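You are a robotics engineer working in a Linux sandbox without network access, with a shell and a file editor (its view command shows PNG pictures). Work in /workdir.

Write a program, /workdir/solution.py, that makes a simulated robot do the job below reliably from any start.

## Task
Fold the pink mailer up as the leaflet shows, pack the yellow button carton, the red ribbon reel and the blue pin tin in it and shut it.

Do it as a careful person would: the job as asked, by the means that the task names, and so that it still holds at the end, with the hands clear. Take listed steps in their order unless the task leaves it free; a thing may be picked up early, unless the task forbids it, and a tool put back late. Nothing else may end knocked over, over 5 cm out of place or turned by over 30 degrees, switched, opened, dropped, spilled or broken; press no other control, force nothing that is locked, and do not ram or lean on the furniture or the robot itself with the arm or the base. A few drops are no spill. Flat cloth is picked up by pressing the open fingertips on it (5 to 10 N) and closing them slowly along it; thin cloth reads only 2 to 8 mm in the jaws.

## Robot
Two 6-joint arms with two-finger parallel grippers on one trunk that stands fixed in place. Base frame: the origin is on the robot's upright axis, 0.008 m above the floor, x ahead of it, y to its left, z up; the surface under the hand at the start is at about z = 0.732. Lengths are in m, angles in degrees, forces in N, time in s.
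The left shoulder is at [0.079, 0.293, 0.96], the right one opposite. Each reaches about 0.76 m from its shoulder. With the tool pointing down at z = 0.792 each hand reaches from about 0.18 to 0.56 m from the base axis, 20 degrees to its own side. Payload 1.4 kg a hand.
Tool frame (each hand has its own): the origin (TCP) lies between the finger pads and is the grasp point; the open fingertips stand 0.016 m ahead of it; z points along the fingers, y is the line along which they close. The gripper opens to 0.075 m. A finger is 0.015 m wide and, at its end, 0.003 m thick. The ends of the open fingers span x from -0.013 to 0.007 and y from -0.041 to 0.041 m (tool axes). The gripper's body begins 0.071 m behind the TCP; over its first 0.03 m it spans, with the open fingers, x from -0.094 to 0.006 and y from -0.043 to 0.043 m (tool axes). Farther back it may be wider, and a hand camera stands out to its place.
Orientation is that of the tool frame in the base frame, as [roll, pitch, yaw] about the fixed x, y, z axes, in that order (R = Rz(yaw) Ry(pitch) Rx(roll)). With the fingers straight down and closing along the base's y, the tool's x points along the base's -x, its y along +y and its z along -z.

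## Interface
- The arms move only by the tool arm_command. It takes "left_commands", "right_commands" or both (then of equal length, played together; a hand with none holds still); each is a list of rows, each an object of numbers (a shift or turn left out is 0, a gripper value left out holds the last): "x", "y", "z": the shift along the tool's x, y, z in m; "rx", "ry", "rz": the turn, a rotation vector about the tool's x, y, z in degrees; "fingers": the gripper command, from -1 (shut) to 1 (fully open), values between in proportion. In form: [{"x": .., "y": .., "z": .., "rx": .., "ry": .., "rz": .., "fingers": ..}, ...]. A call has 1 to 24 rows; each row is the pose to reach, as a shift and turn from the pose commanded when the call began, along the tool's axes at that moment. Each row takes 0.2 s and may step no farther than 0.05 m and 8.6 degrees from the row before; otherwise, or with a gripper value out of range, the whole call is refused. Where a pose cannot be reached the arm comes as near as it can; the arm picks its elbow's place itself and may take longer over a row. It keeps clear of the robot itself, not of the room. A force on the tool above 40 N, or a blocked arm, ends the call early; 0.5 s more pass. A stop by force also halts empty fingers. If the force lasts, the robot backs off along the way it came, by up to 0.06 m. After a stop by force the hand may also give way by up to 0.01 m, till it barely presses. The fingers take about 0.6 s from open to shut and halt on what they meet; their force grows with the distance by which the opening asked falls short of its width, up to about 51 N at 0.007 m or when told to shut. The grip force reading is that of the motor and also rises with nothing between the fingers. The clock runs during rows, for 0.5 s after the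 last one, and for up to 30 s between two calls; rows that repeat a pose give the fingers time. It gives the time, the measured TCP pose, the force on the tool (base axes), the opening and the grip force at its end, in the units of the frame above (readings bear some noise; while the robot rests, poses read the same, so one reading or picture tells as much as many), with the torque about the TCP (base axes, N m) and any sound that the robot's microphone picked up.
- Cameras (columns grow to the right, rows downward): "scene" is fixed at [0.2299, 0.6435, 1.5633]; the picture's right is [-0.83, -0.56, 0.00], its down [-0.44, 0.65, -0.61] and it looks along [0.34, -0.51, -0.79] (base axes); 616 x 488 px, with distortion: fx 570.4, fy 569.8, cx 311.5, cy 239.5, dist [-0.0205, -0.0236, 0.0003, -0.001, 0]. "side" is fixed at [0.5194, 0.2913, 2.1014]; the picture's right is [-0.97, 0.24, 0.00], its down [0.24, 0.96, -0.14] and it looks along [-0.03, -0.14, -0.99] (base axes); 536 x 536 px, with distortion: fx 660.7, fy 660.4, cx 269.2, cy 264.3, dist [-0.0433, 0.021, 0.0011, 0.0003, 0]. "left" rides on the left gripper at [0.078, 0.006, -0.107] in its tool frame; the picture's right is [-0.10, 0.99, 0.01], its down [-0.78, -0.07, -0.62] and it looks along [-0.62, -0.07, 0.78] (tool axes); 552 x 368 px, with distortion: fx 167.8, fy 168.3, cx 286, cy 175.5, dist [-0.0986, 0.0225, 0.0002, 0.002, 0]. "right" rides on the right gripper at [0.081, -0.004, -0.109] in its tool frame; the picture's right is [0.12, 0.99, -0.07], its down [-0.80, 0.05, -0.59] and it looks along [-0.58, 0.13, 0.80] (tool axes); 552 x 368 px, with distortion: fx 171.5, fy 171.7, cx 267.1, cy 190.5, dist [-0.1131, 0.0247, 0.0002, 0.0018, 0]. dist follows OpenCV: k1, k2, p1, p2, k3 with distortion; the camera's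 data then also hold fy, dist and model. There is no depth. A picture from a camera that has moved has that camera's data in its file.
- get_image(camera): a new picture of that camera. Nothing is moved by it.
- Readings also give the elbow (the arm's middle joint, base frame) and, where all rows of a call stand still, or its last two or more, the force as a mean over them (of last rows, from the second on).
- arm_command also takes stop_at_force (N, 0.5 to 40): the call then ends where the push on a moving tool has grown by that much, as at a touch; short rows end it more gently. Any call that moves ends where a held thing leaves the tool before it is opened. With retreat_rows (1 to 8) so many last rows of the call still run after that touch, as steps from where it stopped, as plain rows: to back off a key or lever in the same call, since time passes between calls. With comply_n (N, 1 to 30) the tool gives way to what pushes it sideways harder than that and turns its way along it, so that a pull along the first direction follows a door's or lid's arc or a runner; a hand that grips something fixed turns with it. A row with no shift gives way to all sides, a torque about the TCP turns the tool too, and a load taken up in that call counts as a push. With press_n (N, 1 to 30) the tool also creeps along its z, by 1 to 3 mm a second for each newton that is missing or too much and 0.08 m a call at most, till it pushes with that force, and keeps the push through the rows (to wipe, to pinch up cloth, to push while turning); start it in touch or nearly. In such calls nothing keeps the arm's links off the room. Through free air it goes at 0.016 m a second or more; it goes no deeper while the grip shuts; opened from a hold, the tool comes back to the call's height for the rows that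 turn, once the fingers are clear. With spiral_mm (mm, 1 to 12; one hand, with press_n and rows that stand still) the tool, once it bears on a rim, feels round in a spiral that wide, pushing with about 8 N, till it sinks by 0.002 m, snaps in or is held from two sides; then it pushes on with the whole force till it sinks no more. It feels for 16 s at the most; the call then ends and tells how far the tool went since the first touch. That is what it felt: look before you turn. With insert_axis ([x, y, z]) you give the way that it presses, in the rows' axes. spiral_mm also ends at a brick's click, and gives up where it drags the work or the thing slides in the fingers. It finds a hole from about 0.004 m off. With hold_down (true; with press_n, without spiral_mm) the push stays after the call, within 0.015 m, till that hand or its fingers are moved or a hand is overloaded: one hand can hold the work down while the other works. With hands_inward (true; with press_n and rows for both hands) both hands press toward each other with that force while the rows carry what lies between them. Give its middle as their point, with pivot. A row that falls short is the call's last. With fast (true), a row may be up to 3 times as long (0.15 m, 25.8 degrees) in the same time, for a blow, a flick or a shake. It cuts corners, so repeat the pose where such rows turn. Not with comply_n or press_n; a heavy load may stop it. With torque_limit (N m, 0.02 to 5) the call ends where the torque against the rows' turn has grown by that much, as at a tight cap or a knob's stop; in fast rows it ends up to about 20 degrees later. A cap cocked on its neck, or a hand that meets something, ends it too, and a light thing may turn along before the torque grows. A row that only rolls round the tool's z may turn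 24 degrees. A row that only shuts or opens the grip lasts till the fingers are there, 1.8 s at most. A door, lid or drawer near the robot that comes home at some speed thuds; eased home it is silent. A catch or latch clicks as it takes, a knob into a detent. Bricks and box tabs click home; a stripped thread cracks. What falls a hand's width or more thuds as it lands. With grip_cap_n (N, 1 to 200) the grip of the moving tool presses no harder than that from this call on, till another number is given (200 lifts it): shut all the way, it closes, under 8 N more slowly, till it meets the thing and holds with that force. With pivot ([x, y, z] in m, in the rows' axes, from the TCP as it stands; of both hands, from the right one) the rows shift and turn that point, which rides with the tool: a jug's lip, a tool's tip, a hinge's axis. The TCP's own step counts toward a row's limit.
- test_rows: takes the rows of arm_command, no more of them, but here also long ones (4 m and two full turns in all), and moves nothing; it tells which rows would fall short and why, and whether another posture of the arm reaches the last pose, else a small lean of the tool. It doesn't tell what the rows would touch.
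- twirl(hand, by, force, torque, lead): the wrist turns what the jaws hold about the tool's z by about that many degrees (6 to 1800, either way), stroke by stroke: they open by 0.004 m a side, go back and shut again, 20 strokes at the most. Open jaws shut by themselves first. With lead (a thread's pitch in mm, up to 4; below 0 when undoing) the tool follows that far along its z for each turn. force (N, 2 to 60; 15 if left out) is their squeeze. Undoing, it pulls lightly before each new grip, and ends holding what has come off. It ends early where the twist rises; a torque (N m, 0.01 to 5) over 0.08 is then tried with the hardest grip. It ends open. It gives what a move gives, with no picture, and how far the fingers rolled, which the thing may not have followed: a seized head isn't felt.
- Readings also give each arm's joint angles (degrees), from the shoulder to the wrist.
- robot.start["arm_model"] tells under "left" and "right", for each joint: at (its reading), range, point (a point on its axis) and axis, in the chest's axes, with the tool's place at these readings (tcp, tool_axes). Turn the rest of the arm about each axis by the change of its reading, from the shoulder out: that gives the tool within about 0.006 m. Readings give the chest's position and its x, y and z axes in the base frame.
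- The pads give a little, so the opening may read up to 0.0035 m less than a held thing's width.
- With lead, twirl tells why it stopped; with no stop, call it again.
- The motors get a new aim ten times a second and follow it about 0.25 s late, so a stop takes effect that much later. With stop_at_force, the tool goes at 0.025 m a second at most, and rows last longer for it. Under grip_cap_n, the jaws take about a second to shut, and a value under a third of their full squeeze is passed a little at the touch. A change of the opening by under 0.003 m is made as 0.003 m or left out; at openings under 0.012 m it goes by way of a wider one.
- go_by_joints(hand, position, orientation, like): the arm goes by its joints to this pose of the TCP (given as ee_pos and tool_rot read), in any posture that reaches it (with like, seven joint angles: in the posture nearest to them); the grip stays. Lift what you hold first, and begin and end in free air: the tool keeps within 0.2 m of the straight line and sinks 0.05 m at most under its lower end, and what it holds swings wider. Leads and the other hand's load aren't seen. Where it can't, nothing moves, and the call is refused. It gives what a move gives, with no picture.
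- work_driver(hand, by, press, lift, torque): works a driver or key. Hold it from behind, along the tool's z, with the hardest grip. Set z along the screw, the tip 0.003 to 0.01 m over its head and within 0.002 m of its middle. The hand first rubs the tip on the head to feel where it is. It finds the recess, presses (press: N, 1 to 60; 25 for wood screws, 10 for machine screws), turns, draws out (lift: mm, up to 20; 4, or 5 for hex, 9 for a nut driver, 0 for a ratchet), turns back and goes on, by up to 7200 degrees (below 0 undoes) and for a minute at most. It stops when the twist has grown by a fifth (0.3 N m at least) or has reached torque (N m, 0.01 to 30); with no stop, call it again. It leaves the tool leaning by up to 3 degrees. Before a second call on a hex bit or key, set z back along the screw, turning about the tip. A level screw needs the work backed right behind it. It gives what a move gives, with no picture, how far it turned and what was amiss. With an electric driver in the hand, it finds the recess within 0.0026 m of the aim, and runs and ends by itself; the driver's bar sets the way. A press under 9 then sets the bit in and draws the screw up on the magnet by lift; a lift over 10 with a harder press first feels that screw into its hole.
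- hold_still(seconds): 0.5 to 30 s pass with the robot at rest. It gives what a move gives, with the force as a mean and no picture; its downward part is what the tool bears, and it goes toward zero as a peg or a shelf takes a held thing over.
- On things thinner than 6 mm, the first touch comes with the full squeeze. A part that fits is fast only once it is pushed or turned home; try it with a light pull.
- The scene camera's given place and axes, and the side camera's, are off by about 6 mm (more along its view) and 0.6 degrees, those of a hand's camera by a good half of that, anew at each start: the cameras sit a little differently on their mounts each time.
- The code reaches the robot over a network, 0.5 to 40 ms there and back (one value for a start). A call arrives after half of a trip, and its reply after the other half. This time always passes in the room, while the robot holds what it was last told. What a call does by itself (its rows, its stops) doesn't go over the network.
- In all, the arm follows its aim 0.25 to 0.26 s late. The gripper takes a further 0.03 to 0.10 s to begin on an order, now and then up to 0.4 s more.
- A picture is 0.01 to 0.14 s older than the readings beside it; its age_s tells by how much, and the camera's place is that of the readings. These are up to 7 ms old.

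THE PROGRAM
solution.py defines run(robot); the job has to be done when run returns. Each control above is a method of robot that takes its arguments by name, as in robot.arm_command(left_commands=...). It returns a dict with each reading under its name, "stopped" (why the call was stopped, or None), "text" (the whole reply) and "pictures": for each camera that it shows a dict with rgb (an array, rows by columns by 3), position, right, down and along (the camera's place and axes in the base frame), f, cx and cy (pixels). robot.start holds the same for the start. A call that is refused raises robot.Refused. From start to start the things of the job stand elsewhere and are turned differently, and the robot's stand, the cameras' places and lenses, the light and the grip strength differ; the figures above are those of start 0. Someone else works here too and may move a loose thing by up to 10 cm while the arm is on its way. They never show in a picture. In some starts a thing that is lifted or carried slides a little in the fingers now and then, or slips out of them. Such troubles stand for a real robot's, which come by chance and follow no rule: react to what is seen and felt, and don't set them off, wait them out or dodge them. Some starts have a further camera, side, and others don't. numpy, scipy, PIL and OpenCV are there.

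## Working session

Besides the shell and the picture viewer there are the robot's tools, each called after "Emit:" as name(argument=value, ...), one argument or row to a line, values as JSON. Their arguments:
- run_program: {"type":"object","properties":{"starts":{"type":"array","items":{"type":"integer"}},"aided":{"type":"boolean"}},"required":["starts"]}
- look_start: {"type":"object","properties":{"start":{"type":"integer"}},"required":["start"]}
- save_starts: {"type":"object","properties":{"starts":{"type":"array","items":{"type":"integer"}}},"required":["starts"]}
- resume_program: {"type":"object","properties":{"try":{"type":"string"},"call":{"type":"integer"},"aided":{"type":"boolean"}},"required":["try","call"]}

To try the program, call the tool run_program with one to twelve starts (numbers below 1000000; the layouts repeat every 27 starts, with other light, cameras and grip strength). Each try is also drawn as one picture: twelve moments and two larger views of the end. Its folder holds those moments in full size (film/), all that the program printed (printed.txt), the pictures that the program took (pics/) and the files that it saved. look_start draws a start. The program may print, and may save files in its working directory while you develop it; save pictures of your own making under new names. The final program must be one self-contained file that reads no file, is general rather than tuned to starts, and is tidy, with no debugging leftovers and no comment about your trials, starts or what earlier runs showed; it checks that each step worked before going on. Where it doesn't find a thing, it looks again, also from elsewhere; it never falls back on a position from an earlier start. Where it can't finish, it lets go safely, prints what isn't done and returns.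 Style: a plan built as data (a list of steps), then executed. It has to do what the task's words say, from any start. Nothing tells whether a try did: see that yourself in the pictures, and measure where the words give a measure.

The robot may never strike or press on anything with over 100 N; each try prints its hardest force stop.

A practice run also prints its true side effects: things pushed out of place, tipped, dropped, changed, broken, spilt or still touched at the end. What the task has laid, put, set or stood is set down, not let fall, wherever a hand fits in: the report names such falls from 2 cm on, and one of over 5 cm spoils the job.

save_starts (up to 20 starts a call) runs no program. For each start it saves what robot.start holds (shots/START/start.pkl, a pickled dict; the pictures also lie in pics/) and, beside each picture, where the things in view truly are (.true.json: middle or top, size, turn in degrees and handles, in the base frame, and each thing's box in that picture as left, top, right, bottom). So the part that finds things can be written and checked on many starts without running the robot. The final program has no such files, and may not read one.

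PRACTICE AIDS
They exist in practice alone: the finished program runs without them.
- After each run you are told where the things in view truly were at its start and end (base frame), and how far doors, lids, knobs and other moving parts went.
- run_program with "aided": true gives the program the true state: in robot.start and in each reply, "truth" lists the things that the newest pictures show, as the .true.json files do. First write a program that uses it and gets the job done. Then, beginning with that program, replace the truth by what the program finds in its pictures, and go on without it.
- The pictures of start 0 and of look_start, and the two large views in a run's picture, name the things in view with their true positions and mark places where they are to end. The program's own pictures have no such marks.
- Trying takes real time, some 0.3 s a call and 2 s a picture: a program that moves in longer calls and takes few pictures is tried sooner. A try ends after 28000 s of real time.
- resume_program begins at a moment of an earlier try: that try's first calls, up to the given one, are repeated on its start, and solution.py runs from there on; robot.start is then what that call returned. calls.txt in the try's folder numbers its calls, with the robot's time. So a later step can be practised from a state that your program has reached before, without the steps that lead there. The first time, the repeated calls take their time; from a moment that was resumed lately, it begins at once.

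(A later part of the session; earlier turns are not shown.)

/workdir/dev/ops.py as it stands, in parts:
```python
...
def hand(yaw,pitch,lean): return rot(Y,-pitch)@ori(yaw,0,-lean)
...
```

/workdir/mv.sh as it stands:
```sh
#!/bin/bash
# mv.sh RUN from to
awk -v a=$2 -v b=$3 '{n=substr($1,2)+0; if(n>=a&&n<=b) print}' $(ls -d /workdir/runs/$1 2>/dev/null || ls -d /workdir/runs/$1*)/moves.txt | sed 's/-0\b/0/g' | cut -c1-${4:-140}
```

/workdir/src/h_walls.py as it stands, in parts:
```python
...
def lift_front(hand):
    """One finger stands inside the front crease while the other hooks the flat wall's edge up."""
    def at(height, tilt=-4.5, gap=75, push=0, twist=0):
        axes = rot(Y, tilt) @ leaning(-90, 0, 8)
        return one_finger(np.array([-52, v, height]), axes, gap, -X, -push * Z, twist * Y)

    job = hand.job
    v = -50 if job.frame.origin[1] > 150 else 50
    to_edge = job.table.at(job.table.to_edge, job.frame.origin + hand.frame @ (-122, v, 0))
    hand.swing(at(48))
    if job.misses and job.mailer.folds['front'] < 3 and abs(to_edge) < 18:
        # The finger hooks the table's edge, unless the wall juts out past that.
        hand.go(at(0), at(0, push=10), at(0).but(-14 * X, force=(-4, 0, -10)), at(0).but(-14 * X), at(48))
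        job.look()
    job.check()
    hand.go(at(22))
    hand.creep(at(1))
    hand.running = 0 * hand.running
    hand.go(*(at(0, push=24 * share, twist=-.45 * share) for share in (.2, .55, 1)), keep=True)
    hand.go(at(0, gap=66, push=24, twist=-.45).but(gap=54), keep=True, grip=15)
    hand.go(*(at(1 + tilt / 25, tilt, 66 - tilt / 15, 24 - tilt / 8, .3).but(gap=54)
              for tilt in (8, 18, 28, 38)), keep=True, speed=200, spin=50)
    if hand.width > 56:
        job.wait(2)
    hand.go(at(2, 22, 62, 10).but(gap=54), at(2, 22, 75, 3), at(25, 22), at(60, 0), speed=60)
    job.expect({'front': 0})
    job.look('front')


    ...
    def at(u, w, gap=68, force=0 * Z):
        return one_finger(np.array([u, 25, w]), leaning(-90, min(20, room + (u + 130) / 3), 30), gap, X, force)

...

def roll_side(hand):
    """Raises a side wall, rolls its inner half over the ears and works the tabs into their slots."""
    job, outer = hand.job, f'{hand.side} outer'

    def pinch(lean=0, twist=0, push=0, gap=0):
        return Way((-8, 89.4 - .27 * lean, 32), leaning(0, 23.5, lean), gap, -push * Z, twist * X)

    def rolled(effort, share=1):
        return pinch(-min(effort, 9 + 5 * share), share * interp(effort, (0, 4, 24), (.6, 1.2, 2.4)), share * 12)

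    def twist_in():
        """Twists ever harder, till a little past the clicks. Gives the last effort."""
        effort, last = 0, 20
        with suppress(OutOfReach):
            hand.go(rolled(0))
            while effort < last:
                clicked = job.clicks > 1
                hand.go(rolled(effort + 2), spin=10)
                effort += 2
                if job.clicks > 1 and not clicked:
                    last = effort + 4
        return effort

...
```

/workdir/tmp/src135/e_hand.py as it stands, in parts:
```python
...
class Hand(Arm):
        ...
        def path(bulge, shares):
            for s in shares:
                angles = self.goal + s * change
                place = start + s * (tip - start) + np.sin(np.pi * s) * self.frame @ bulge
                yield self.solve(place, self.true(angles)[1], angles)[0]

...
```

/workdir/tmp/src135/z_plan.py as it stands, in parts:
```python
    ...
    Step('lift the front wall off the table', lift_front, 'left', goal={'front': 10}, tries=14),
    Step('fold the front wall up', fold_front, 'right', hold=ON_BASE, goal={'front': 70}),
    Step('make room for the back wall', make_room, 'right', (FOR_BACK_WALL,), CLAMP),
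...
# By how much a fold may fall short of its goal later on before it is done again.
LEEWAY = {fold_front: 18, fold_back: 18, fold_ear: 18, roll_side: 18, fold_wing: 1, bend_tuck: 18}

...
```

Emit:
resume_program(
  try="135_start62",
  call=599,
  aided=true,
)

```text
start 62: the program ran to its end; ended at 547 s after 161 calls; force stops 0; side effects: notions mailer front is still touched; picture: runs/138_start62/film.png
truly, at the start (base frame, m): pink mailer middle [0.358, 0.214, 0.735], turned -111.0 degrees; yellow button carton middle [0.476, -0.058, 0.749], turned 56.0 degrees; pink mailer inside top [0.362, 0.213, 0.736], turned -111.0 degrees; red ribbon reel middle [0.314, -0.066, 0.75], turned 148.0 degrees; blue pin tin middle [0.384, -0.084, 0.749], turned 109.0 degrees; pink mailer right front ear middle [0.233, 0.138, 0.735], turned to -0.0 degrees (shut 90.0, open 0.0); pink mailer front wall middle [0.274, 0.247, 0.735], turned to 0.0 degrees (shut 90.0, open 0.0); pink mailer right outer wall middle [0.313, 0.098, 0.735], turned to -0.0 degrees (shut 90.0, open 0.0); pink mailer right wall top middle [0.3, 0.065, 0.735], turned to 0.0 degrees (shut 90.0, open 0.0); pink mailer right inner wall middle [0.288, 0.033, 0.735], turned to 0.0 degrees (shut 90.0, open 0.0); notions board middle [0.389, -0.067, 0.737], turned -87.0 degrees; pink mailer right back ear middle [0.399, 0.073, 0.735], turned to 0.0 degrees (shut 90.0, open 0.0); pink mailer back wall middle [0.443, 0.181, 0.735], turned to -0.0 degrees (shut 90.0, open 0.0); pink mailer left front ear middle [0.317, 0.355, 0.735], turned to -0.0 degrees (shut 90.0, open 0.0); pink mailer left outer wall middle [0.403, 0.33, 0.735], turned to -0.0 degrees (shut 90.0, open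 0.0); pink mailer left wall top middle [0.416, 0.363, 0.735], turned to 0.0 degrees (shut 90.0, open 0.0)
truly, at the end (base frame, m): pink mailer middle [0.398, 0.262, 0.735], turned -81.0 degrees; yellow button carton middle [0.476, -0.058, 0.749], turned 56.0 degrees; pink mailer inside top [0.401, 0.263, 0.736], turned -81.0 degrees; red ribbon reel middle [0.314, -0.066, 0.75], turned 148.0 degrees; blue pin tin middle [0.384, -0.084, 0.749], turned 109.0 degrees; pink mailer front wall middle [0.338, 0.253, 0.766], turned to 88.6 degrees (shut 90.0, open 0.0); pink mailer left front ear middle [0.351, 0.349, 0.765], turned to 84.5 degrees (shut 90.0, open 0.0); pink mailer left back ear middle [0.417, 0.359, 0.766], turned to 84.3 degrees (shut 90.0, open 0.0); pink mailer left outer wall middle [0.379, 0.386, 0.735], turned to 0.7 degrees (shut 90.0, open 0.0); pink mailer right lid wing middle [0.475, 0.167, 0.856], turned to 0.2 degrees (shut 90.0, open 0.0); pink mailer back wall middle [0.457, 0.271, 0.766], turned to 87.9 degrees (shut 90.0, open 0.0); pink mailer left wall top middle [0.374, 0.42, 0.735], turned to 0.2 degrees (shut 90.0, open 0.0); pink mailer right wall top middle [0.411, 0.173, 0.798], turned to 92.1 degrees (shut 90.0, open 0.0); pink mailer right inner wall middle [0.41, 0.177, 0.766], turned to 87.2 degrees (shut 90.0, open 0.0); pink mailer lid middle [0.459, 0.272, 0.855], turned to 0.9 degrees (shut 90.0, open 0.0); pink mailer right outer wall middle [0.411, 0.17, 0.766], turned to 89.6 degrees (shut 90.0, open 0.0)
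truly, parts that move: pink mailer right front ear turns from 90 (shut) to 0 (open) degrees: -0 at the start, -10.9 to 149.4 on the way, 89.5 at the end; pink mailer front wall turns from 90 (shut) to 0 (open) degrees: 0 at the start, 0 to 140.1 on the way, 88.6 at the end; pink mailer right outer wall turns from 90 (shut) to 0 (open) degrees: -0 at the start, -0.3 to 90.4 on the way, 89.6 at the end; pink mailer right wall top turns from 90 (shut) to 0 (open) degrees: 0 at the start, 0 to 93.2 on the way, 92.1 at the end; pink mailer right inner wall turns from 90 (shut) to 0 (open) degrees: 0 at the start, 0 to 110.2 on the way, 87.2 at the end; pink mailer right back ear turns from 90 (shut) to 0 (open) degrees: 0 at the start, -10.5 to 144.7 on the way, 89.5 at the end; pink mailer back wall turns from 90 (shut) to 0 (open) degrees: -0 at the start, -0 to 141 on the way, 87.9 at the end; pink mailer left front ear turns from 90 (shut) to 0 (open) degrees: -0 at the start, -10.9 to 145.5 on the way, 84.5 at the end
```

```bash
cd /workdir && cut -c1-150 runs/138*/log.txt; grep -E 'roll_side|twist_in' runs/138*/moves.txt | sed 's/-0\b/0/g; s/roll_side/R/; s/twist_in/T/' | cut -d' ' -f1,2,4,6,7,9- | sed -n 7,48p
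```

```text
#599 439s resumed 13 439.3 -0.1,0.0,0.0,0.0,0.0,0.0
#721 517s EXTRA {'heard': 'click, click'}
#740 533s   look q0.89 -0.7,0.8,-0.0 Rtop 86/79 Rinner 93/100
#740 533s [13] roll_side right ok 393,263,9 Rfear=90 Router=90 Rtop=79 Rinner=100 Rbear=90 back=88
#760 547s [14] lock_side right ok 392,263,9 Rtop=92 Rinner=87
#760 547s end real 270 cpu 3
#675 R:267 -10,77,29 f1,2,1 g17 Rinner=79 Rtop=87
#677 R:269 -10,77,30 f1,2,1 g17 
#679 R:271 -10,78,32 f2,0,1 g13 Rinner=104 Rtop=71
#681 R:272 -13,82,31 f-1,2,1 g10 
#683 T:247 -13,85,27 f0,3,-11 g9 Rinner=110
#685 T:250 -13,86,26 f-1,3,-11 g9 
#687 T:250 -13,87,26 f-1,4,-11 g9 
#689 T:250 -13,86,26 f-1,4,-11 g9 
#691 T:250 -13,86,26 f-2,4,-11 g9 Rtop=72
#693 T:250 -12,87,26 f-2,4,-11 g9 Rinner=108 Router=90
#695 T:250 -13,87,26 f-2,5,-11 g9 Rtop=73
#697 T:250 -14,87,25 f-2,5,-11 g9 
#699 T:250 -13,87,25 f-2,5,-11 g10 Rtop=75
#701 T:250 -13,88,25 f-2,6,-11 g10 Rinner=105
#703 T:250 -14,88,25 f-2,6,-11 g10 
#705 R:269 -11,84,31 f0,1,1 g9 Rtop=74
#707 T:247 -15,86,27 f0,2,-11 g9 
#709 T:250 -14,88,26 f0,3,-11 g9 
#711 T:250 -13,88,27 f-1,3,-11 g9 Rtop=75
#713 T:250 -14,88,25 f-2,4,-11 g9 
#715 T:250 -13,89,25 f-2,5,-10 g9 Rtop=76
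#717 T:250 -13,89,25 f-2,5,-10 g10 Rtop=78
#719 T:250 -13,89,24 f-2,5,-11 g10 Rinner=102 Rtop=79
#721 T:250 -14,90,23 f-2,5,-10 g10 
#723 T:250 -14,89,24 f-2,5,-11 g10 
#725 T:250 -14,90,23 f-2,6,-10 g10 
#728 R:278 -14,88,26 f0,5,-6 g10 
#730 R:278 -13,87,27 f0,3,-3 g10 back=86
#732 R:278 -11,86,29 f0,1,0 g10 
#734 R:279 -2,83,101 f1,-1,-2 g36 
#736 R:280 1,191,129 f0,-1,0 g0 
```

```bash
cd /workdir && ./mv.sh 137 207 297 | awk 'NR<14 || NR%2==0' | cut -d' ' -f2- | cut -c1-100
```

```text
hold:33 l 32,59,57 e2,4,-1 f0,-2,0 g48 c0,0,0,0 
hold:35 l 29,24,11 e-1,0,-2 f0,0,1 g24 c0,1,0,0 
hold:36 l 30,24,-6 e0,9,-7 f0,-1,-19 g0 c-1,-1,0,0 
hold:36 l 30,23,-6 e0,8,-7 f0,-1,-19 g0 c-1,-1,0,0 
fold_front:96 r -98,24,62 e0,-1,0 f0,0,0 g69 c-1,0,0,0 
fold_front:97 r -95,25,17 e2,0,1 f0,0,0 g69 c-1,0,0,0 
fold_front:101 r -93,25,18 e1,0,2 f3,0,1 g40 c0,0,0,0 front=22
fold_front:101 r -89,24,25 e-2,-1,-3 f3,1,2 g40 c0,0,0,0 front=27
fold_front:101 r -85,25,32 e-5,0,-7 f3,2,3 g40 c0,0,0,0 front=35
fold_front:101 r -83,25,35 e-4,0,-4 f3,1,3 g40 c0,0,0,0 
fold_front:101 r -82,26,35 e-2,1,-3 f3,2,3 g40 c0,0,0,1 front=39
fold_front:101 r -71,30,43 e-2,5,-4 f3,1,3 g40 c4,0,0,2 front=48
fold_front:101 r -68,30,46 e1,5,-1 f3,0,2 g40 c4,0,0,2 front=51
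fold_front:101 r -68,31,46 e2,6,0 f2,-1,2 g40 c4,0,0,2 
fold_front:101 r -63,27,50 e-5,2,-2 f4,-1,0 g40 c4,0,0,2 front=58
fold_front:101 r -36,23,62 e10,-2,8 f4,-2,1 g40 c4,0,0,2 front=88
fold_front:101 r -38,21,61 e7,-4,7 f3,-2,0 g40 c4,0,0,2 
fold_front:101 r -32,21,59 e1,-4,4 f3,-1,-2 g40 c4,0,0,2 front=92
fold_front:101 r -32,22,58 e1,-3,4 f4,0,-2 g40 c4,0,0,2 
fold_front:101 r -17,21,55 e4,-4,4 f3,0,-3 g40 c4,0,0,2 front=111
fold_front:101 r -17,20,55 e4,-5,5 f3,1,-4 g40 c4,0,0,2 
fold_front:101 r -30,32,27 e-20,7,-17 f4,1,-3 g40 c4,0,0,2 
fold_front:101 r -26,35,27 e-16,10,-18 f6,0,-1 g40 c9,-1,0,4 
fold_front:103 r -6,37,30 e-3,12,-7 f6,-2,-2 g40 c19,-1,0,9 front=108
fold_front:103 r -1,25,38 e2,0,1 f5,-3,-2 g40 c19,-1,0,9 front=116
fold_front:105 r -47,25,103 e1,0,1 f0,0,0 g68 c19,-1,0,9 front=71
```

```bash
cd /workdir && python3 - <<'E'
import sys; sys.path[:0]=['tmp']; from sub import *
sub('src/h_walls.py',("""        hand.go(at(0), at(0, push=10), at(0).but(-14 * X, force=(-4, 0, -10)), at(0).but(-14 * X), at(48))
""","""        drawn = at(0).but(-16 * X)
        hand.go(at(0), at(0, push=10), drawn.but(force=(-5, 0, -10)), drawn, at(48))
"""))
sub('src/z_plan.py',("goal={'front': 70}","goal={'front': 75}"),("{fold_front: 18,","{fold_front: 23,"))
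E
./stub.sh "tries=4"
```

```text
(no output)
```

Emit:
run_program(
  starts=[97,98,102,106,107,113,114,116,117,122],
  aided=true,
)

```text
start 97: the program ran to its end; ended at 983 s after 1254 calls; force stops 0; side effects: none; picture: runs/139_start97/film.png
truly, at the start (base frame, m): pink mailer middle [0.389, 0.14, 0.748], turned -84.0 degrees; yellow button carton middle [0.512, -0.166, 0.763], turned -68.0 degrees; pink mailer inside top [0.393, 0.141, 0.749], turned -84.0 degrees; red ribbon reel middle [0.335, -0.176, 0.764], turned 32.0 degrees; blue pin tin middle [0.405, -0.172, 0.763], turned 141.0 degrees; pink mailer front wall middle [0.299, 0.132, 0.748], turned to 0.0 degrees (shut 90.0, open 0.0); pink mailer right front ear middle [0.311, 0.016, 0.748], turned to -0.0 degrees (shut 90.0, open 0.0); pink mailer right outer wall middle [0.401, 0.016, 0.748], turned to -0.0 degrees (shut 90.0, open 0.0); pink mailer left front ear middle [0.289, 0.247, 0.748], turned to -0.0 degrees (shut 90.0, open 0.0); pink mailer right wall top middle [0.404, -0.019, 0.748], turned to 0.0 degrees (shut 90.0, open 0.0); pink mailer right inner wall middle [0.408, -0.053, 0.748], turned to 0.0 degrees (shut 90.0, open 0.0); pink mailer left outer wall middle [0.377, 0.265, 0.748], turned to -0.0 degrees (shut 90.0, open 0.0); pink mailer back wall middle [0.479, 0.149, 0.748], turned to -0.0 degrees (shut 90.0, open 0.0); pink mailer right back ear middle [0.489, 0.033, 0.748], turned to 0.0 degrees (shut 90.0, open 0.0); pink mailer left wall top middle [0.373, 0.299, 0.748], turned to 0.0 degrees (shut 90.0, open 0.0); pink mailer left inner wall middle [0.37, 0.334, 0.748], turned to 0.0 degrees (shut 90.0, open 0.0)
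truly, at the end (base frame, m): pink mailer right wall top middle [0.38, -0.082, 0.811], turned to 92.7 degrees (shut 90.0, open 0.0); pink mailer left wall top middle [0.385, 0.098, 0.811], turned to 93.6 degrees (shut 90.0, open 0.0); notions board middle [0.419, -0.164, 0.751], turned -90.0 degrees; pink mailer right outer wall middle [0.38, -0.086, 0.78], turned to 89.6 degrees (shut 90.0, open 0.0); pink mailer left outer wall middle [0.385, 0.101, 0.78], turned to 89.6 degrees (shut 90.0, open 0.0); pink mailer right lid wing middle [0.381, -0.074, 0.785], turned to 89.0 degrees (shut 90.0, open 0.0); pink mailer right inner wall middle [0.38, -0.078, 0.78], turned to 86.6 degrees (shut 90.0, open 0.0); pink mailer left lid wing middle [0.386, 0.09, 0.785], turned to 89.8 degrees (shut 90.0, open 0.0); pink mailer left inner wall middle [0.385, 0.094, 0.78], turned to 85.7 degrees (shut 90.0, open 0.0); pink mailer lid middle [0.383, 0.008, 0.809], turned to 91.5 degrees (shut 90.0, open 0.0); pink mailer back wall middle [0.441, 0.006, 0.78], turned to 90.8 degrees (shut 90.0, open 0.0); pink mailer tuck flap middle [0.326, 0.009, 0.778], turned to 88.1 degrees (shut 90.0, open 0.0); pink mailer front wall middle [0.323, 0.009, 0.779], turned to 89.4 degrees (shut 90.0, open 0.0); small yellow t-shirt middle [0.407, 0.616, 0.781], its own corners (two of the hem, then the upper outer ends) [[0.376, 0.605, 0.759], [0.401, 0.598, 0.752], [0.465, 0.53, 0.752], [0.382, 0.717, 0.752]], the middle of its top edge [0.452, 0.633, 0.752], 21% lying open; washing tub middle [0.407, 0.618, 0.791], turned -91.0 degrees; mailer leaflet middle [0.809, 0.083, 0.879], turned -90.0 degrees
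truly, parts that move: pink mailer front wall turns from 90 (shut) to 0 (open) degrees: 0 at the start, 0 to 140.7 on the way, 89.4 at the end; pink mailer right front ear turns from 90 (shut) to 0 (open) degrees: -0 at the start, -12.1 to 154.9 on the way, 89.5 at the end; pink mailer right outer wall turns from 90 (shut) to 0 (open) degrees: -0 at the start, -0 to 90.4 on the way, 89.6 at the end; pink mailer left front ear turns from 90 (shut) to 0 (open) degrees: -0 at the start, -12.1 to 149.4 on the way, 89.5 at the end; pink mailer right wall top turns from 90 (shut) to 0 (open) degrees: 0 at the start, 0 to 94.7 on the way, 92.7 at the end; pink mailer right inner wall turns from 90 (shut) to 0 (open) degrees: 0 at the start, 0 to 110.2 on the way, 86.6 at the end; pink mailer left outer wall turns from 90 (shut) to 0 (open) degrees: -0 at the start, -0 to 90.5 on the way, 89.6 at the end; pink mailer back wall turns from 90 (shut) to 0 (open) degrees: -0 at the start, -0 to 142.9 on the way, 90.8 at the end

start 98: the program ran to its end; ended at 1086 s after 1441 calls; force stops 0; side effects: none; picture: runs/139_start98/film.png
truly, at the start (base frame, m): pink mailer middle [0.374, 0.052, 0.751], turned -65.0 degrees; yellow button carton middle [0.405, -0.229, 0.766], turned -97.0 degrees; pink mailer inside top [0.378, 0.053, 0.752], turned -65.0 degrees; red ribbon reel middle [0.56, -0.22, 0.767], turned -167.0 degrees; blue pin tin middle [0.469, -0.194, 0.766], turned 73.0 degrees; pink mailer right front ear middle [0.344, -0.092, 0.751], turned to -0.0 degrees (shut 90.0, open 0.0); notions board middle [0.482, -0.215, 0.754], turned 101.0 degrees; pink mailer right inner wall middle [0.458, -0.123, 0.751], turned to 0.0 degrees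 (shut 90.0, open 0.0); pink mailer right wall top middle [0.443, -0.093, 0.751], turned to 0.0 degrees (shut 90.0, open 0.0); pink mailer left front ear middle [0.244, 0.118, 0.751], turned to -0.0 degrees (shut 90.0, open 0.0); pink mailer front wall middle [0.293, 0.013, 0.751], turned to 0.0 degrees (shut 90.0, open 0.0); pink mailer right outer wall middle [0.428, -0.061, 0.751], turned to -0.0 degrees (shut 90.0, open 0.0); pink mailer left outer wall middle [0.32, 0.165, 0.751], turned to -0.0 degrees (shut 90.0, open 0.0); pink mailer left wall top middle [0.305, 0.196, 0.751], turned to 0.0 degrees (shut 90.0, open 0.0); pink mailer left inner wall middle [0.291, 0.227, 0.751], turned to 0.0 degrees (shut 90.0, open 0.0); pink mailer left back ear middle [0.405, 0.195, 0.751], turned to 0.0 degrees (shut 90.0, open 0.0)
truly, at the end (base frame, m): pink mailer right wall top middle [0.362, -0.082, 0.814], turned to 92.7 degrees (shut 90.0, open 0.0); pink mailer left wall top middle [0.377, 0.097, 0.814], turned to 93.2 degrees (shut 90.0, open 0.0); pink mailer right outer wall middle [0.362, -0.086, 0.783], turned to 89.6 degrees (shut 90.0, open 0.0); pink mailer right lid wing middle [0.363, -0.075, 0.788], turned to 89.0 degrees (shut 90.0, open 0.0); pink mailer left outer wall middle [0.377, 0.101, 0.783], turned to 89.6 degrees (shut 90.0, open 0.0); pink mailer right inner wall middle [0.362, -0.079, 0.782], turned to 86.6 degrees (shut 90.0, open 0.0); pink mailer left lid wing middle [0.377, 0.089, 0.788], turned to 90.2 degrees (shut 90.0, open 0.0); pink mailer left inner wall middle [0.377, 0.094, 0.782], turned to 86.2 degrees (shut 90.0, open 0.0); notions board middle [0.482, -0.215, 0.754], turned 101.0 degrees; pink mailer lid middle [0.37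, 0.008, 0.811], turned to 91.5 degrees (shut 90.0, open 0.0); pink mailer back wall middle [0.428, 0.003, 0.782], turned to 90.8 degrees (shut 90.0, open 0.0); pink mailer tuck flap middle [0.313, 0.012, 0.781], turned to 88.1 degrees (shut 90.0, open 0.0); pink mailer front wall middle [0.31, 0.013, 0.782], turned to 89.4 degrees (shut 90.0, open 0.0); small yellow t-shirt middle [0.366, 0.585, 0.784], its own corners (two of the hem, then the upper outer ends) [[0.335, 0.572, 0.762], [0.361, 0.567, 0.755], [0.43, 0.502, 0.754], [0.334, 0.683, 0.755]], the middle of its top edge [0.409, 0.604, 0.755], 21% lying open; washing tub middle [0.366, 0.586, 0.791], turned -87.0 degrees; open mailing box middle [0.69, 0.433, 0.811], turned 22.0 degrees
truly, parts that move: pink mailer right front ear turns from 90 (shut) to 0 (open) degrees: -0 at the start, -13.4 to 149.9 on the way, 89.5 at the end; pink mailer right inner wall turns from 90 (shut) to 0 (open) degrees: 0 at the start, 0 to 108.5 on the way, 86.6 at the end; pink mailer right wall top turns from 90 (shut) to 0 (open) degrees: 0 at the start, 0 to 98.2 on the way, 92.7 at the end; pink mailer left front ear turns from 90 (shut) to 0 (open) degrees: -0 at the start, -13.4 to 152.6 on the way, 89.5 at the end; pink mailer front wall turns from 90 (shut) to 0 (open) degrees: 0 at the start, 0 to 141.3 on the way, 89.4 at the end; pink mailer right outer wall turns from 90 (shut) to 0 (open) degrees: -0 at the start, -0 to 90.5 on the way, 89.6 at the end; pink mailer left outer wall turns from 90 (shut) to 0 (open) degrees: -0 at the start, -0 to 90.4 on the way, 89.6 at the end; pink mailer left wall top turns from 90 (shut) to 0 (open) degrees: 0 at the start, 0 to 97.3 on the way, 93.2 at the end
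roll the left wall over: the tabs did not click

start 102: the program ran to its end; ended at 1002 s after 1353 calls; force stops 0; side effects: none; picture: runs/139_start102/film.png
truly, at the start (base frame, m): pink mailer middle [0.468, 0.069, 0.74], turned -80.0 degrees; yellow button carton middle [0.567, -0.22, 0.755], turned 10.0 degrees; pink mailer inside top [0.472, 0.069, 0.741], turned -80.0 degrees; red ribbon reel middle [0.472, -0.22, 0.755], turned -15.0 degrees; blue pin tin middle [0.418, -0.189, 0.756], turned -68.0 degrees; pink mailer front wall middle [0.379, 0.053, 0.74], turned to 0.0 degrees (shut 90.0, open 0.0); pink mailer left front ear middle [0.36, 0.168, 0.74], turned to -0.0 degrees (shut 90.0, open 0.0); pink mailer right front ear middle [0.4, -0.061, 0.74], turned to -0.0 degrees (shut 90.0, open 0.0); pink mailer left outer wall middle [0.446, 0.192, 0.74], turned to -0.0 degrees (shut 90.0, open 0.0); pink mailer left wall top middle [0.44, 0.226, 0.74], turned to 0.0 degrees (shut 90.0, open 0.0); pink mailer right outer wall middle [0.49, -0.054, 0.74], turned to -0.0 degrees (shut 90.0, open 0.0); pink mailer left inner wall middle [0.434, 0.26, 0.74], turned to 0.0 degrees (shut 90.0, open 0.0); pink mailer right wall top middle [0.496, -0.089, 0.74], turned to 0.0 degrees (shut 90.0, open 0.0); pink mailer back wall middle [0.557, 0.084, 0.74], turned to -0.0 degrees (shut 90.0, open 0.0); pink mailer right inner wall middle [0.502, -0.123, 0.74], turned to 0.0 degrees (shut 90.0, open 0.0); pink mailer left back ear middle [0.536, 0.199, 0.74], turned to 0.0 degrees (shut 90.0, open 0.0)
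truly, at the end (base frame, m): pink mailer right wall top middle [0.405, -0.079, 0.803], turned to 92.7 degrees (shut 90.0, open 0.0); pink mailer left wall top middle [0.42, 0.101, 0.803], turned to 93.0 degrees (shut 90.0, open 0.0); pink mailer right outer wall middle [0.405, -0.083, 0.772], turned to 89.6 degrees (shut 90.0, open 0.0); pink mailer left outer wall middle [0.421, 0.104, 0.772], turned to 89.6 degrees (shut 90.0, open 0.0); pink mailer right lid wing middle [0.407, -0.072, 0.777], turned to 89.0 degrees (shut 90.0, open 0.0); pink mailer right inner wall middle [0.406, -0.075, 0.772], turned to 86.6 degrees (shut 90.0, open 0.0); pink mailer left lid wing middle [0.421, 0.093, 0.777], turned to 89.1 degrees (shut 90.0, open 0.0); pink mailer left inner wall middle [0.42, 0.097, 0.772], turned to 86.3 degrees (shut 90.0, open 0.0); notions board middle [0.489, -0.21, 0.743], turned -91.0 degrees; pink mailer lid middle [0.414, 0.011, 0.801], turned to 91.5 degrees (shut 90.0, open 0.0); pink mailer back wall middle [0.471, 0.006, 0.772], turned to 90.8 degrees (shut 90.0, open 0.0); pink mailer tuck flap middle [0.357, 0.015, 0.77], turned to 88.1 degrees (shut 90.0, open 0.0); pink mailer front wall middle [0.354, 0.016, 0.771], turned to 89.4 degrees (shut 90.0, open 0.0); small yellow t-shirt middle [0.546, 0.58, 0.773], its own corners (two of the hem, then the upper outer ends) [[0.514, 0.569, 0.751], [0.54, 0.563, 0.744], [0.604, 0.494, 0.744], [0.52, 0.681, 0.744]], the middle of its top edge [0.59, 0.597, 0.744], 21% lying open; washing tub middle [0.545, 0.582, 0.782], turned -90.0 degrees
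truly, parts that move: pink mailer front wall turns from 90 (shut) to 0 (open) degrees: 0 at the start, 0 to 139.9 on the way, 89.4 at the end; pink mailer left front ear turns from 90 (shut) to 0 (open) degrees: -0 at the start, -10.5 to 146.5 on the way, 89.5 at the end; pink mailer right front ear turns from 90 (shut) to 0 (open) degrees: -0 at the start, -10.5 to 148.7 on the way, 89.5 at the end; pink mailer left outer wall turns from 90 (shut) to 0 (open) degrees: -0 at the start, -0 to 90.4 on the way, 89.6 at the end; pink mailer left wall top turns from 90 (shut) to 0 (open) degrees: 0 at the start, 0 to 98.1 on the way, 93 at the end; pink mailer right outer wall turns from 90 (shut) to 0 (open) degrees: -0 at the start, -0 to 90.5 on the way, 89.6 at the end; pink mailer left inner wall turns from 90 (shut) to 0 (open) degrees: 0 at the start, 0 to 109.6 on the way, 86.3 at the end; pink mailer right wall top turns from 90 (shut) to 0 (open) degrees: 0 at the start, 0 to 98.1 on the way, 92.7 at the end
lift the front wall off the table: the front crease stands at 10 degrees

start 106: the program ran to its end; ended at 1064 s after 1378 calls; force stops 0; side effects: none; picture: runs/139_start106/film.png
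truly, at the start (base frame, m): pink mailer middle [0.401, 0.124, 0.748], turned -94.0 degrees; yellow button carton middle [0.638, -0.203, 0.763], turned -52.0 degrees; pink mailer inside top [0.405, 0.123, 0.749], turned -94.0 degrees; red ribbon reel middle [0.468, -0.184, 0.764], turned -101.0 degrees; blue pin tin middle [0.563, -0.222, 0.763], turned -2.0 degrees; pink mailer front wall middle [0.312, 0.131, 0.748], turned to 0.0 degrees (shut 90.0, open 0.0); pink mailer left front ear middle [0.322, 0.246, 0.748], turned to -0.0 degrees (shut 90.0, open 0.0); pink mailer right front ear middle [0.304, 0.015, 0.748], turned to -0.0 degrees (shut 90.0, open 0.0); pink mailer left outer wall middle [0.411, 0.248, 0.748], turned to -0.0 degrees (shut 90.0, open 0.0); pink mailer right outer wall middle [0.392, -0.001, 0.748], turned to -0.0 degrees (shut 90.0, open 0.0); pink mailer back wall middle [0.492, 0.117, 0.748], turned to -0.0 degrees (shut 90.0, open 0.0); pink mailer left wall top middle [0.414, 0.283, 0.748], turned to 0.0 degrees (shut 90.0, open 0.0); pink mailer right wall top middle [0.389, -0.036, 0.748], turned to 0.0 degrees (shut 90.0, open 0.0); pink mailer left inner wall middle [0.416, 0.317, 0.748], turned to 0.0 degrees (shut 90.0, open 0.0); pink mailer left back ear middle [0.499, 0.233, 0.748], turned to 0.0 degrees (shut 90.0, open 0.0); pink mailer right back ear middle [0.481, 0.001, 0.748], turned to 0.0 degrees (shut 90.0, open 0.0)
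truly, at the end (base frame, m): pink mailer right wall top middle [0.373, -0.078, 0.811], turned to 92.5 degrees (shut 90.0, open 0.0); pink mailer left wall top middle [0.383, 0.102, 0.811], turned to 90.9 degrees (shut 90.0, open 0.0); pink mailer right outer wall middle [0.372, -0.081, 0.78], turned to 89.6 degrees (shut 90.0, open 0.0); pink mailer right lid wing middle [0.374, -0.07, 0.785], turned to 89.0 degrees (shut 90.0, open 0.0); pink mailer right inner wall middle [0.373, -0.074, 0.78], turned to 86.8 degrees (shut 90.0, open 0.0); pink mailer left outer wall middle [0.384, 0.105, 0.78], turned to 89.6 degrees (shut 90.0, open 0.0); pink mailer left lid wing middle [0.384, 0.094, 0.785], turned to 90.4 degrees (shut 90.0, open 0.0); pink mailer left inner wall middle [0.383, 0.098, 0.78], turned to 88.4 degrees (shut 90.0, open 0.0); pink mailer lid middle [0.379, 0.012, 0.809], turned to 91.5 degrees (shut 90.0, open 0.0); pink mailer back wall middle [0.437, 0.009, 0.78], turned to 90.8 degrees (shut 90.0, open 0.0); notions board middle [0.561, -0.203, 0.751], turned -90.0 degrees; pink mailer tuck flap middle [0.322, 0.015, 0.778], turned to 88.1 degrees (shut 90.0, open 0.0); pink mailer front wall middle [0.319, 0.016, 0.779], turned to 89.4 degrees (shut 90.0, open 0.0); small yellow t-shirt middle [0.451, 0.584, 0.781], its own corners (two of the hem, then the upper outer ends) [[0.419, 0.571, 0.759], [0.445, 0.566, 0.752], [0.513, 0.5, 0.752], [0.42, 0.683, 0.752]], the middle of its top edge [0.494, 0.603, 0.752], 21% lying open; washing tub middle [0.45, 0.586, 0.79], turned -88.0 degrees
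truly, parts that move: pink mailer front wall turns from 90 (shut) to 0 (open) degrees: 0 at the start, 0 to 141.1 on the way, 89.4 at the end; pink mailer left front ear turns from 90 (shut) to 0 (open) degrees: -0 at the start, -13 to 149.2 on the way, 89.5 at the end; pink mailer right front ear turns from 90 (shut) to 0 (open) degrees: -0 at the start, -13 to 153.7 on the way, 89.5 at the end; pink mailer left outer wall turns from 90 (shut) to 0 (open) degrees: -0 at the start, -0 to 90.4 on the way, 89.6 at the end; pink mailer right outer wall turns from 90 (shut) to 0 (open) degrees: -0 at the start, -0 to 90.5 on the way, 89.6 at the end; pink mailer back wall turns from 90 (shut) to 0 (open) degrees: -0 at the start, -0 to 142.2 on the way, 90.8 at the end; pink mailer left wall top turns from 90 (shut) to 0 (open) degrees: 0 at the start, 0 to 91.3 on the way, 90.9 at the end; pink mailer right wall top turns from 90 (shut) to 0 (open) degrees: 0 at the start, 0 to 94.4 on the way, 92.5 at the end
lift the front wall off the table: the front crease stands at 6 degrees
pack the yellow button carton: the yellow button carton is not where it belongs
pack the yellow button carton: the yellow button carton had to be moved first
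pack the yellow button carton: the yellow button carton had to be moved first

start 107: the program ran to its end; ended at 988 s after 1229 calls; force stops 0; side effects: none; picture: runs/139_start107/film.png
truly, at the start (base frame, m): pink mailer middle [0.465, 0.047, 0.743], turned -103.0 degrees; yellow button carton middle [0.434, -0.251, 0.759], turned -24.0 degrees; pink mailer inside top [0.469, 0.046, 0.745], turned -103.0 degrees; red ribbon reel middle [0.598, -0.246, 0.759], turned -14.0 degrees; blue pin tin middle [0.517, -0.233, 0.758], turned 25.0 degrees; pink mailer right inner wall middle [0.422, -0.143, 0.743], turned to 0.0 degrees (shut 90.0, open 0.0); pink mailer front wall middle [0.377, 0.067, 0.743], turned to 0.0 degrees (shut 90.0, open 0.0); pink mailer right wall top middle [0.429, -0.109, 0.743], turned to 0.0 degrees (shut 90.0, open 0.0); pink mailer right front ear middle [0.352, -0.047, 0.743], turned to -0.0 degrees (shut 90.0, open 0.0); pink mailer right outer wall middle [0.437, -0.075, 0.743], turned to -0.0 degrees (shut 90.0, open 0.0); notions board middle [0.507, -0.25, 0.746], turned 84.0 degrees; pink mailer left front ear middle [0.404, 0.18, 0.743], turned to -0.0 degrees (shut 90.0, open 0.0); pink mailer right back ear middle [0.526, -0.086, 0.743], turned to 0.0 degrees (shut 90.0, open 0.0); pink mailer left outer wall middle [0.493, 0.168, 0.743], turned to -0.0 degrees (shut 90.0, open 0.0); pink mailer left wall top middle [0.5, 0.202, 0.743], turned to 0.0 degrees (shut 90.0, open 0.0); pink mailer back wall middle [0.553, 0.026, 0.743], turned to -0.0 degrees (shut 90.0, open 0.0)
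truly, at the end (base frame, m): pink mailer middle [0.39, 0.016, 0.743], turned -89.0 degrees; yellow button carton middle [0.398, -0.036, 0.753], turned -1.0 degrees; pink mailer inside top [0.394, 0.016, 0.745], turned -89.0 degrees; red ribbon reel middle [0.598, -0.246, 0.759], turned -14.0 degrees; blue pin tin middle [0.517, -0.233, 0.758], turned 25.0 degrees; pink mailer right lid wing middle [0.451, -0.089, 0.864], turned to 0.1 degrees (shut 90.0, open 0.0); pink mailer left lid wing middle [0.448, 0.122, 0.864], turned to 0.1 degrees (shut 90.0, open 0.0); pink mailer right wall top middle [0.391, -0.075, 0.806], turned to 90.7 degrees (shut 90.0, open 0.0); pink mailer left wall top middle [0.389, 0.106, 0.806], turned to 93.1 degrees (shut 90.0, open 0.0); pink mailer right outer wall middle [0.391, -0.078, 0.775], turned to 89.6 degrees (shut 90.0, open 0.0); pink mailer left outer wall middle [0.389, 0.109, 0.775], turned to 89.6 degrees (shut 90.0, open 0.0); pink mailer right inner wall middle [0.391, -0.071, 0.775], turned to 88.6 degrees (shut 90.0, open 0.0); pink mailer left inner wall middle [0.389, 0.102, 0.775], turned to 86.3 degrees (shut 90.0, open 0.0); notions board middle [0.507, -0.25, 0.746], turned 84.0 degrees; pink mailer lid middle [0.45, 0.016, 0.864], turned to 0.6 degrees (shut 90.0, open 0.0); pink mailer tuck flap middle [0.45, 0.016, 0.949], turned to 0.0 degrees (shut 90.0, open 0.0)
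truly, parts that move: pink mailer right inner wall turns from 90 (shut) to 0 (open) degrees: 0 at the start, 0 to 104.3 on the way, 88.6 at the end; pink mailer front wall turns from 90 (shut) to 0 (open) degrees: 0 at the start, 0 to 137.7 on the way, 90.1 at the end; pink mailer right wall top turns from 90 (shut) to 0 (open) degrees: 0 at the start, 0 to 98.1 on the way, 90.7 at the end; pink mailer right front ear turns from 90 (shut) to 0 (open) degrees: -0 at the start, -6.1 to 154.6 on the way, 89.5 at the end; pink mailer right outer wall turns from 90 (shut) to 0 (open) degrees: -0 at the start, -0 to 90.5 on the way, 89.6 at the end; pink mailer left front ear turns from 90 (shut) to 0 (open) degrees: -0 at the start, -6.1 to 147.8 on the way, 89.5 at the end; pink mailer right back ear turns from 90 (shut) to 0 (open) degrees: 0 at the start, -18.8 to 143.6 on the way, 89.5 at the end; pink mailer left outer wall turns from 90 (shut) to 0 (open) degrees: -0 at the start, -0 to 90.5 on the way, 89.6 at the end
pack the yellow button carton: the yellow button carton is not in sight
pack the yellow button carton: the yellow button carton is not in sight
pack the yellow button carton: the yellow button carton is not in sight
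pack the yellow button carton: the yellow button carton is not in sight
pack the yellow button carton: the yellow button carton is not in sight
pack the yellow button carton: the yellow button carton is not in sight
pack the yellow button carton: the yellow button carton is not in sight
pack the yellow button carton: the yellow button carton is not in sight

start 113: the program ran to its end; ended at 1030 s after 1324 calls; force stops 0; side effects: none; picture: runs/139_start113/film.png
truly, at the start (base frame, m): pink mailer middle [0.387, 0.133, 0.736], turned -100.0 degrees; yellow button carton middle [0.31, -0.183, 0.751], turned -65.0 degrees; pink mailer inside top [0.391, 0.132, 0.737], turned -100.0 degrees; red ribbon reel middle [0.465, -0.143, 0.752], turned 70.0 degrees; blue pin tin middle [0.367, -0.157, 0.75], turned 99.0 degrees; pink mailer front wall middle [0.299, 0.149, 0.736], turned to 0.0 degrees (shut 90.0, open 0.0); pink mailer right front ear middle [0.279, 0.035, 0.736], turned to -0.0 degrees (shut 90.0, open 0.0); pink mailer right outer wall middle [0.365, 0.01, 0.736], turned to -0.0 degrees (shut 90.0, open 0.0); pink mailer right wall top middle [0.359, -0.024, 0.736], turned to 0.0 degrees (shut 90.0, open 0.0); pink mailer back wall middle [0.477, 0.117, 0.736], turned to -0.0 degrees (shut 90.0, open 0.0); pink mailer right inner wall middle [0.353, -0.058, 0.736], turned to 0.0 degrees (shut 90.0, open 0.0); pink mailer right back ear middle [0.454, 0.003, 0.736], turned to 0.0 degrees (shut 90.0, open 0.0); pink mailer left front ear middle [0.321, 0.264, 0.736], turned to -0.0 degrees (shut 90.0, open 0.0); pink mailer left outer wall middle [0.41, 0.256, 0.736], turned to -0.0 degrees (shut 90.0, open 0.0);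 notions board middle [0.382, -0.157, 0.739], turned 110.0 degrees; pink mailer left wall top middle [0.416, 0.29, 0.736], turned to 0.0 degrees (shut 90.0, open 0.0)
truly, at the end (base frame, m): pink mailer right wall top middle [0.372, -0.052, 0.799], turned to 92.7 degrees (shut 90.0, open 0.0); notions board middle [0.382, -0.157, 0.739], turned 110.0 degrees; pink mailer left wall top middle [0.37, 0.128, 0.799], turned to 93.0 degrees (shut 90.0, open 0.0); pink mailer right outer wall middle [0.372, -0.056, 0.768], turned to 89.6 degrees (shut 90.0, open 0.0); pink mailer right lid wing middle [0.373, -0.044, 0.773], turned to 89.0 degrees (shut 90.0, open 0.0); pink mailer right inner wall middle [0.372, -0.049, 0.767], turned to 86.6 degrees (shut 90.0, open 0.0); pink mailer left outer wall middle [0.37, 0.131, 0.768], turned to 89.6 degrees (shut 90.0, open 0.0); pink mailer left lid wing middle [0.371, 0.12, 0.773], turned to 89.9 degrees (shut 90.0, open 0.0); pink mailer left inner wall middle [0.37, 0.124, 0.767], turned to 86.4 degrees (shut 90.0, open 0.0); pink mailer lid middle [0.372, 0.038, 0.796], turned to 91.5 degrees (shut 90.0, open 0.0); pink mailer back wall middle [0.43, 0.039, 0.767], turned to 90.8 degrees (shut 90.0, open 0.0); pink mailer tuck flap middle [0.315, 0.037, 0.766], turned to 88.1 degrees (shut 90.0, open 0.0); pink mailer front wall middle [0.312, 0.037, 0.767], turned to 89.4 degrees (shut 90.0, open 0.0); small yellow t-shirt middle [0.443, 0.628, 0.769], its own corners (two of the hem, then the upper outer ends) [[0.41, 0.619, 0.747], [0.435, 0.611, 0.74], [0.495, 0.539, 0.74], [0.422, 0.73, 0.74]], the middle of its top edge [0.488, 0.642, 0.74], 21% lying open; washing tub middle [0.442, 0.63, 0.779], turned -94.0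 degrees; open mailing box middle [0.752, 0.46, 0.796], turned 145.0 degrees
truly, parts that move: pink mailer front wall turns from 90 (shut) to 0 (open) degrees: 0 at the start, 0 to 142.2 on the way, 89.4 at the end; pink mailer right front ear turns from 90 (shut) to 0 (open) degrees: -0 at the start, -16.2 to 151.3 on the way, 89.5 at the end; pink mailer right outer wall turns from 90 (shut) to 0 (open) degrees: -0 at the start, -0 to 90.5 on the way, 89.6 at the end; pink mailer right wall top turns from 90 (shut) to 0 (open) degrees: 0 at the start, 0 to 98.1 on the way, 92.7 at the end; pink mailer back wall turns from 90 (shut) to 0 (open) degrees: -0 at the start, -0 to 143.6 on the way, 90.8 at the end; pink mailer right inner wall turns from 90 (shut) to 0 (open) degrees: 0 at the start, 0 to 105 on the way, 86.6 at the end; pink mailer right back ear turns from 90 (shut) to 0 (open) degrees: 0 at the start, -17 to 146 on the way, 89.5 at the end; pink mailer left front ear turns from 90 (shut) to 0 (open) degrees: -0 at the start, -16.2 to 148.1 on the way, 89.5 at the end
slide the blank within reach: the blank did not slide all the way

start 114: the program ran to its end; ended at 1053 s after 1400 calls; force stops 0; side effects: none; picture: runs/139_start114/film.png
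truly, at the start (base frame, m): pink mailer middle [0.451, 0.136, 0.732], turned -73.0 degrees; yellow button carton middle [0.698, -0.179, 0.748], turned 75.0 degrees; pink mailer inside top [0.455, 0.137, 0.734], turned -73.0 degrees; red ribbon reel middle [0.535, -0.164, 0.748], turned 7.0 degrees; blue pin tin middle [0.607, -0.198, 0.747], turned -150.0 degrees; pink mailer left front ear middle [0.331, 0.22, 0.732], turned to -0.0 degrees (shut 90.0, open 0.0); pink mailer front wall middle [0.365, 0.108, 0.732], turned to -0.0 degrees (shut 90.0, open 0.0); pink mailer left outer wall middle [0.413, 0.255, 0.732], turned to -0.0 degrees (shut 90.0, open 0.0); pink mailer left wall top middle [0.403, 0.288, 0.732], turned to 0.0 degrees (shut 90.0, open 0.0); pink mailer left inner wall middle [0.392, 0.321, 0.732], turned to 0.0 degrees (shut 90.0, open 0.0); pink mailer left back ear middle [0.501, 0.273, 0.732], turned to 0.0 degrees (shut 90.0, open 0.0); pink mailer back wall middle [0.537, 0.163, 0.732], turned to -0.0 degrees (shut 90.0, open 0.0); pink mailer right front ear middle [0.401, -0.002, 0.732], turned to -0.0 degrees (shut 90.0, open 0.0); pink mailer right outer wall middle [0.488, 0.016, 0.732], turned to -0.0 degrees (shut 90.0, open 0.0); pink mailer right wall top middle [0.499, -0.017, 0.732], turned to 0.0 degrees (shut 90.0, open 0.0); pink mailer right back ear middle [0.571, 0.052, 0.732], turned to 0.0 degrees (shut 90.0, open 0.0)
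truly, at the end (base frame, m): pink mailer right wall top middle [0.41, -0.056, 0.795], turned to 92.9 degrees (shut 90.0, open 0.0); pink mailer left wall top middle [0.409, 0.124, 0.795], turned to 91.3 degrees (shut 90.0, open 0.0); pink mailer right outer wall middle [0.411, -0.059, 0.764], turned to 89.6 degrees (shut 90.0, open 0.0); pink mailer right lid wing middle [0.411, -0.048, 0.77], turned to 89.4 degrees (shut 90.0, open 0.0); pink mailer right inner wall middle [0.41, -0.052, 0.764], turned to 86.5 degrees (shut 90.0, open 0.0); pink mailer left outer wall middle [0.409, 0.128, 0.764], turned to 89.6 degrees (shut 90.0, open 0.0); pink mailer left lid wing middle [0.41, 0.117, 0.77], turned to 89.0 degrees (shut 90.0, open 0.0); pink mailer left inner wall middle [0.409, 0.121, 0.764], turned to 88.0 degrees (shut 90.0, open 0.0); pink mailer lid middle [0.411, 0.034, 0.793], turned to 91.5 degrees (shut 90.0, open 0.0); pink mailer back wall middle [0.468, 0.035, 0.764], turned to 90.8 degrees (shut 90.0, open 0.0); notions board middle [0.61, -0.181, 0.735], turned -83.0 degrees; pink mailer tuck flap middle [0.354, 0.034, 0.763], turned to 88.1 degrees (shut 90.0, open 0.0); pink mailer front wall middle [0.351, 0.034, 0.764], turned to 89.4 degrees (shut 90.0, open 0.0); small yellow t-shirt middle [0.504, 0.625, 0.765], its own corners (two of the hem, then the upper outer ends) [[0.473, 0.611, 0.743], [0.499, 0.606, 0.736], [0.568, 0.543, 0.736], [0.469, 0.722, 0.736]], the middle of its top edge [0.546, 0.645, 0.736], 21% lying open; washing tub middle [0.503, 0.626, 0.772], turned -86.0 degrees
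truly, parts that move: pink mailer left front ear turns from 90 (shut) to 0 (open) degrees: -0 at the start, -10.3 to 152.8 on the way, 89.5 at the end; pink mailer front wall turns from 90 (shut) to 0 (open) degrees: -0 at the start, -0 to 139.8 on the way, 89.4 at the end; pink mailer left outer wall turns from 90 (shut) to 0 (open) degrees: -0 at the start, -0 to 90.4 on the way, 89.6 at the end; pink mailer left wall top turns from 90 (shut) to 0 (open) degrees: 0 at the start, 0 to 92.4 on the way, 91.3 at the end; pink mailer left inner wall turns from 90 (shut) to 0 (open) degrees: 0 at the start, 0 to 110.4 on the way, 88 at the end; pink mailer left back ear turns from 90 (shut) to 0 (open) degrees: 0 at the start, -19.3 to 144.9 on the way, 89.5 at the end; pink mailer back wall turns from 90 (shut) to 0 (open) degrees: -0 at the start, -0 to 144.5 on the way, 90.8 at the end; pink mailer right front ear turns from 90 (shut) to 0 (open) degrees: -0 at the start, -10.3 to 153 on the way, 89.5 at the end
pack the yellow button carton: the yellow button carton had to be moved first

start 116: the program ran to its end; ended at 1085 s after 1430 calls; force stops 0; side effects: none; picture: runs/139_start116/film.png
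truly, at the start (base frame, m): pink mailer middle [0.358, 0.214, 0.735], turned -111.0 degrees; yellow button carton middle [0.476, -0.058, 0.749], turned 56.0 degrees; pink mailer inside top [0.362, 0.213, 0.736], turned -111.0 degrees; red ribbon reel middle [0.314, -0.066, 0.75], turned 148.0 degrees; blue pin tin middle [0.384, -0.084, 0.749], turned 109.0 degrees; pink mailer front wall middle [0.274, 0.247, 0.735], turned to 0.0 degrees (shut 90.0, open 0.0); pink mailer back wall middle [0.443, 0.181, 0.735], turned to -0.0 degrees (shut 90.0, open 0.0); pink mailer right outer wall middle [0.313, 0.098, 0.735], turned to -0.0 degrees (shut 90.0, open 0.0); pink mailer right front ear middle [0.233, 0.138, 0.735], turned to -0.0 degrees (shut 90.0, open 0.0); pink mailer left outer wall middle [0.403, 0.33, 0.735], turned to -0.0 degrees (shut 90.0, open 0.0); pink mailer left front ear middle [0.317, 0.355, 0.735], turned to -0.0 degrees (shut 90.0, open 0.0); pink mailer right wall top middle [0.3, 0.065, 0.735], turned to 0.0 degrees (shut 90.0, open 0.0); pink mailer right back ear middle [0.399, 0.073, 0.735], turned to 0.0 degrees (shut 90.0, open 0.0); pink mailer left back ear middle [0.483, 0.29, 0.735], turned to 0.0 degrees (shut 90.0, open 0.0); pink mailer right inner wall middle [0.288, 0.033, 0.735], turned to 0.0 degrees (shut 90.0, open 0.0); pink mailer left wall top middle [0.416, 0.363, 0.735], turned to 0.0 degrees (shut 90.0, open 0.0)
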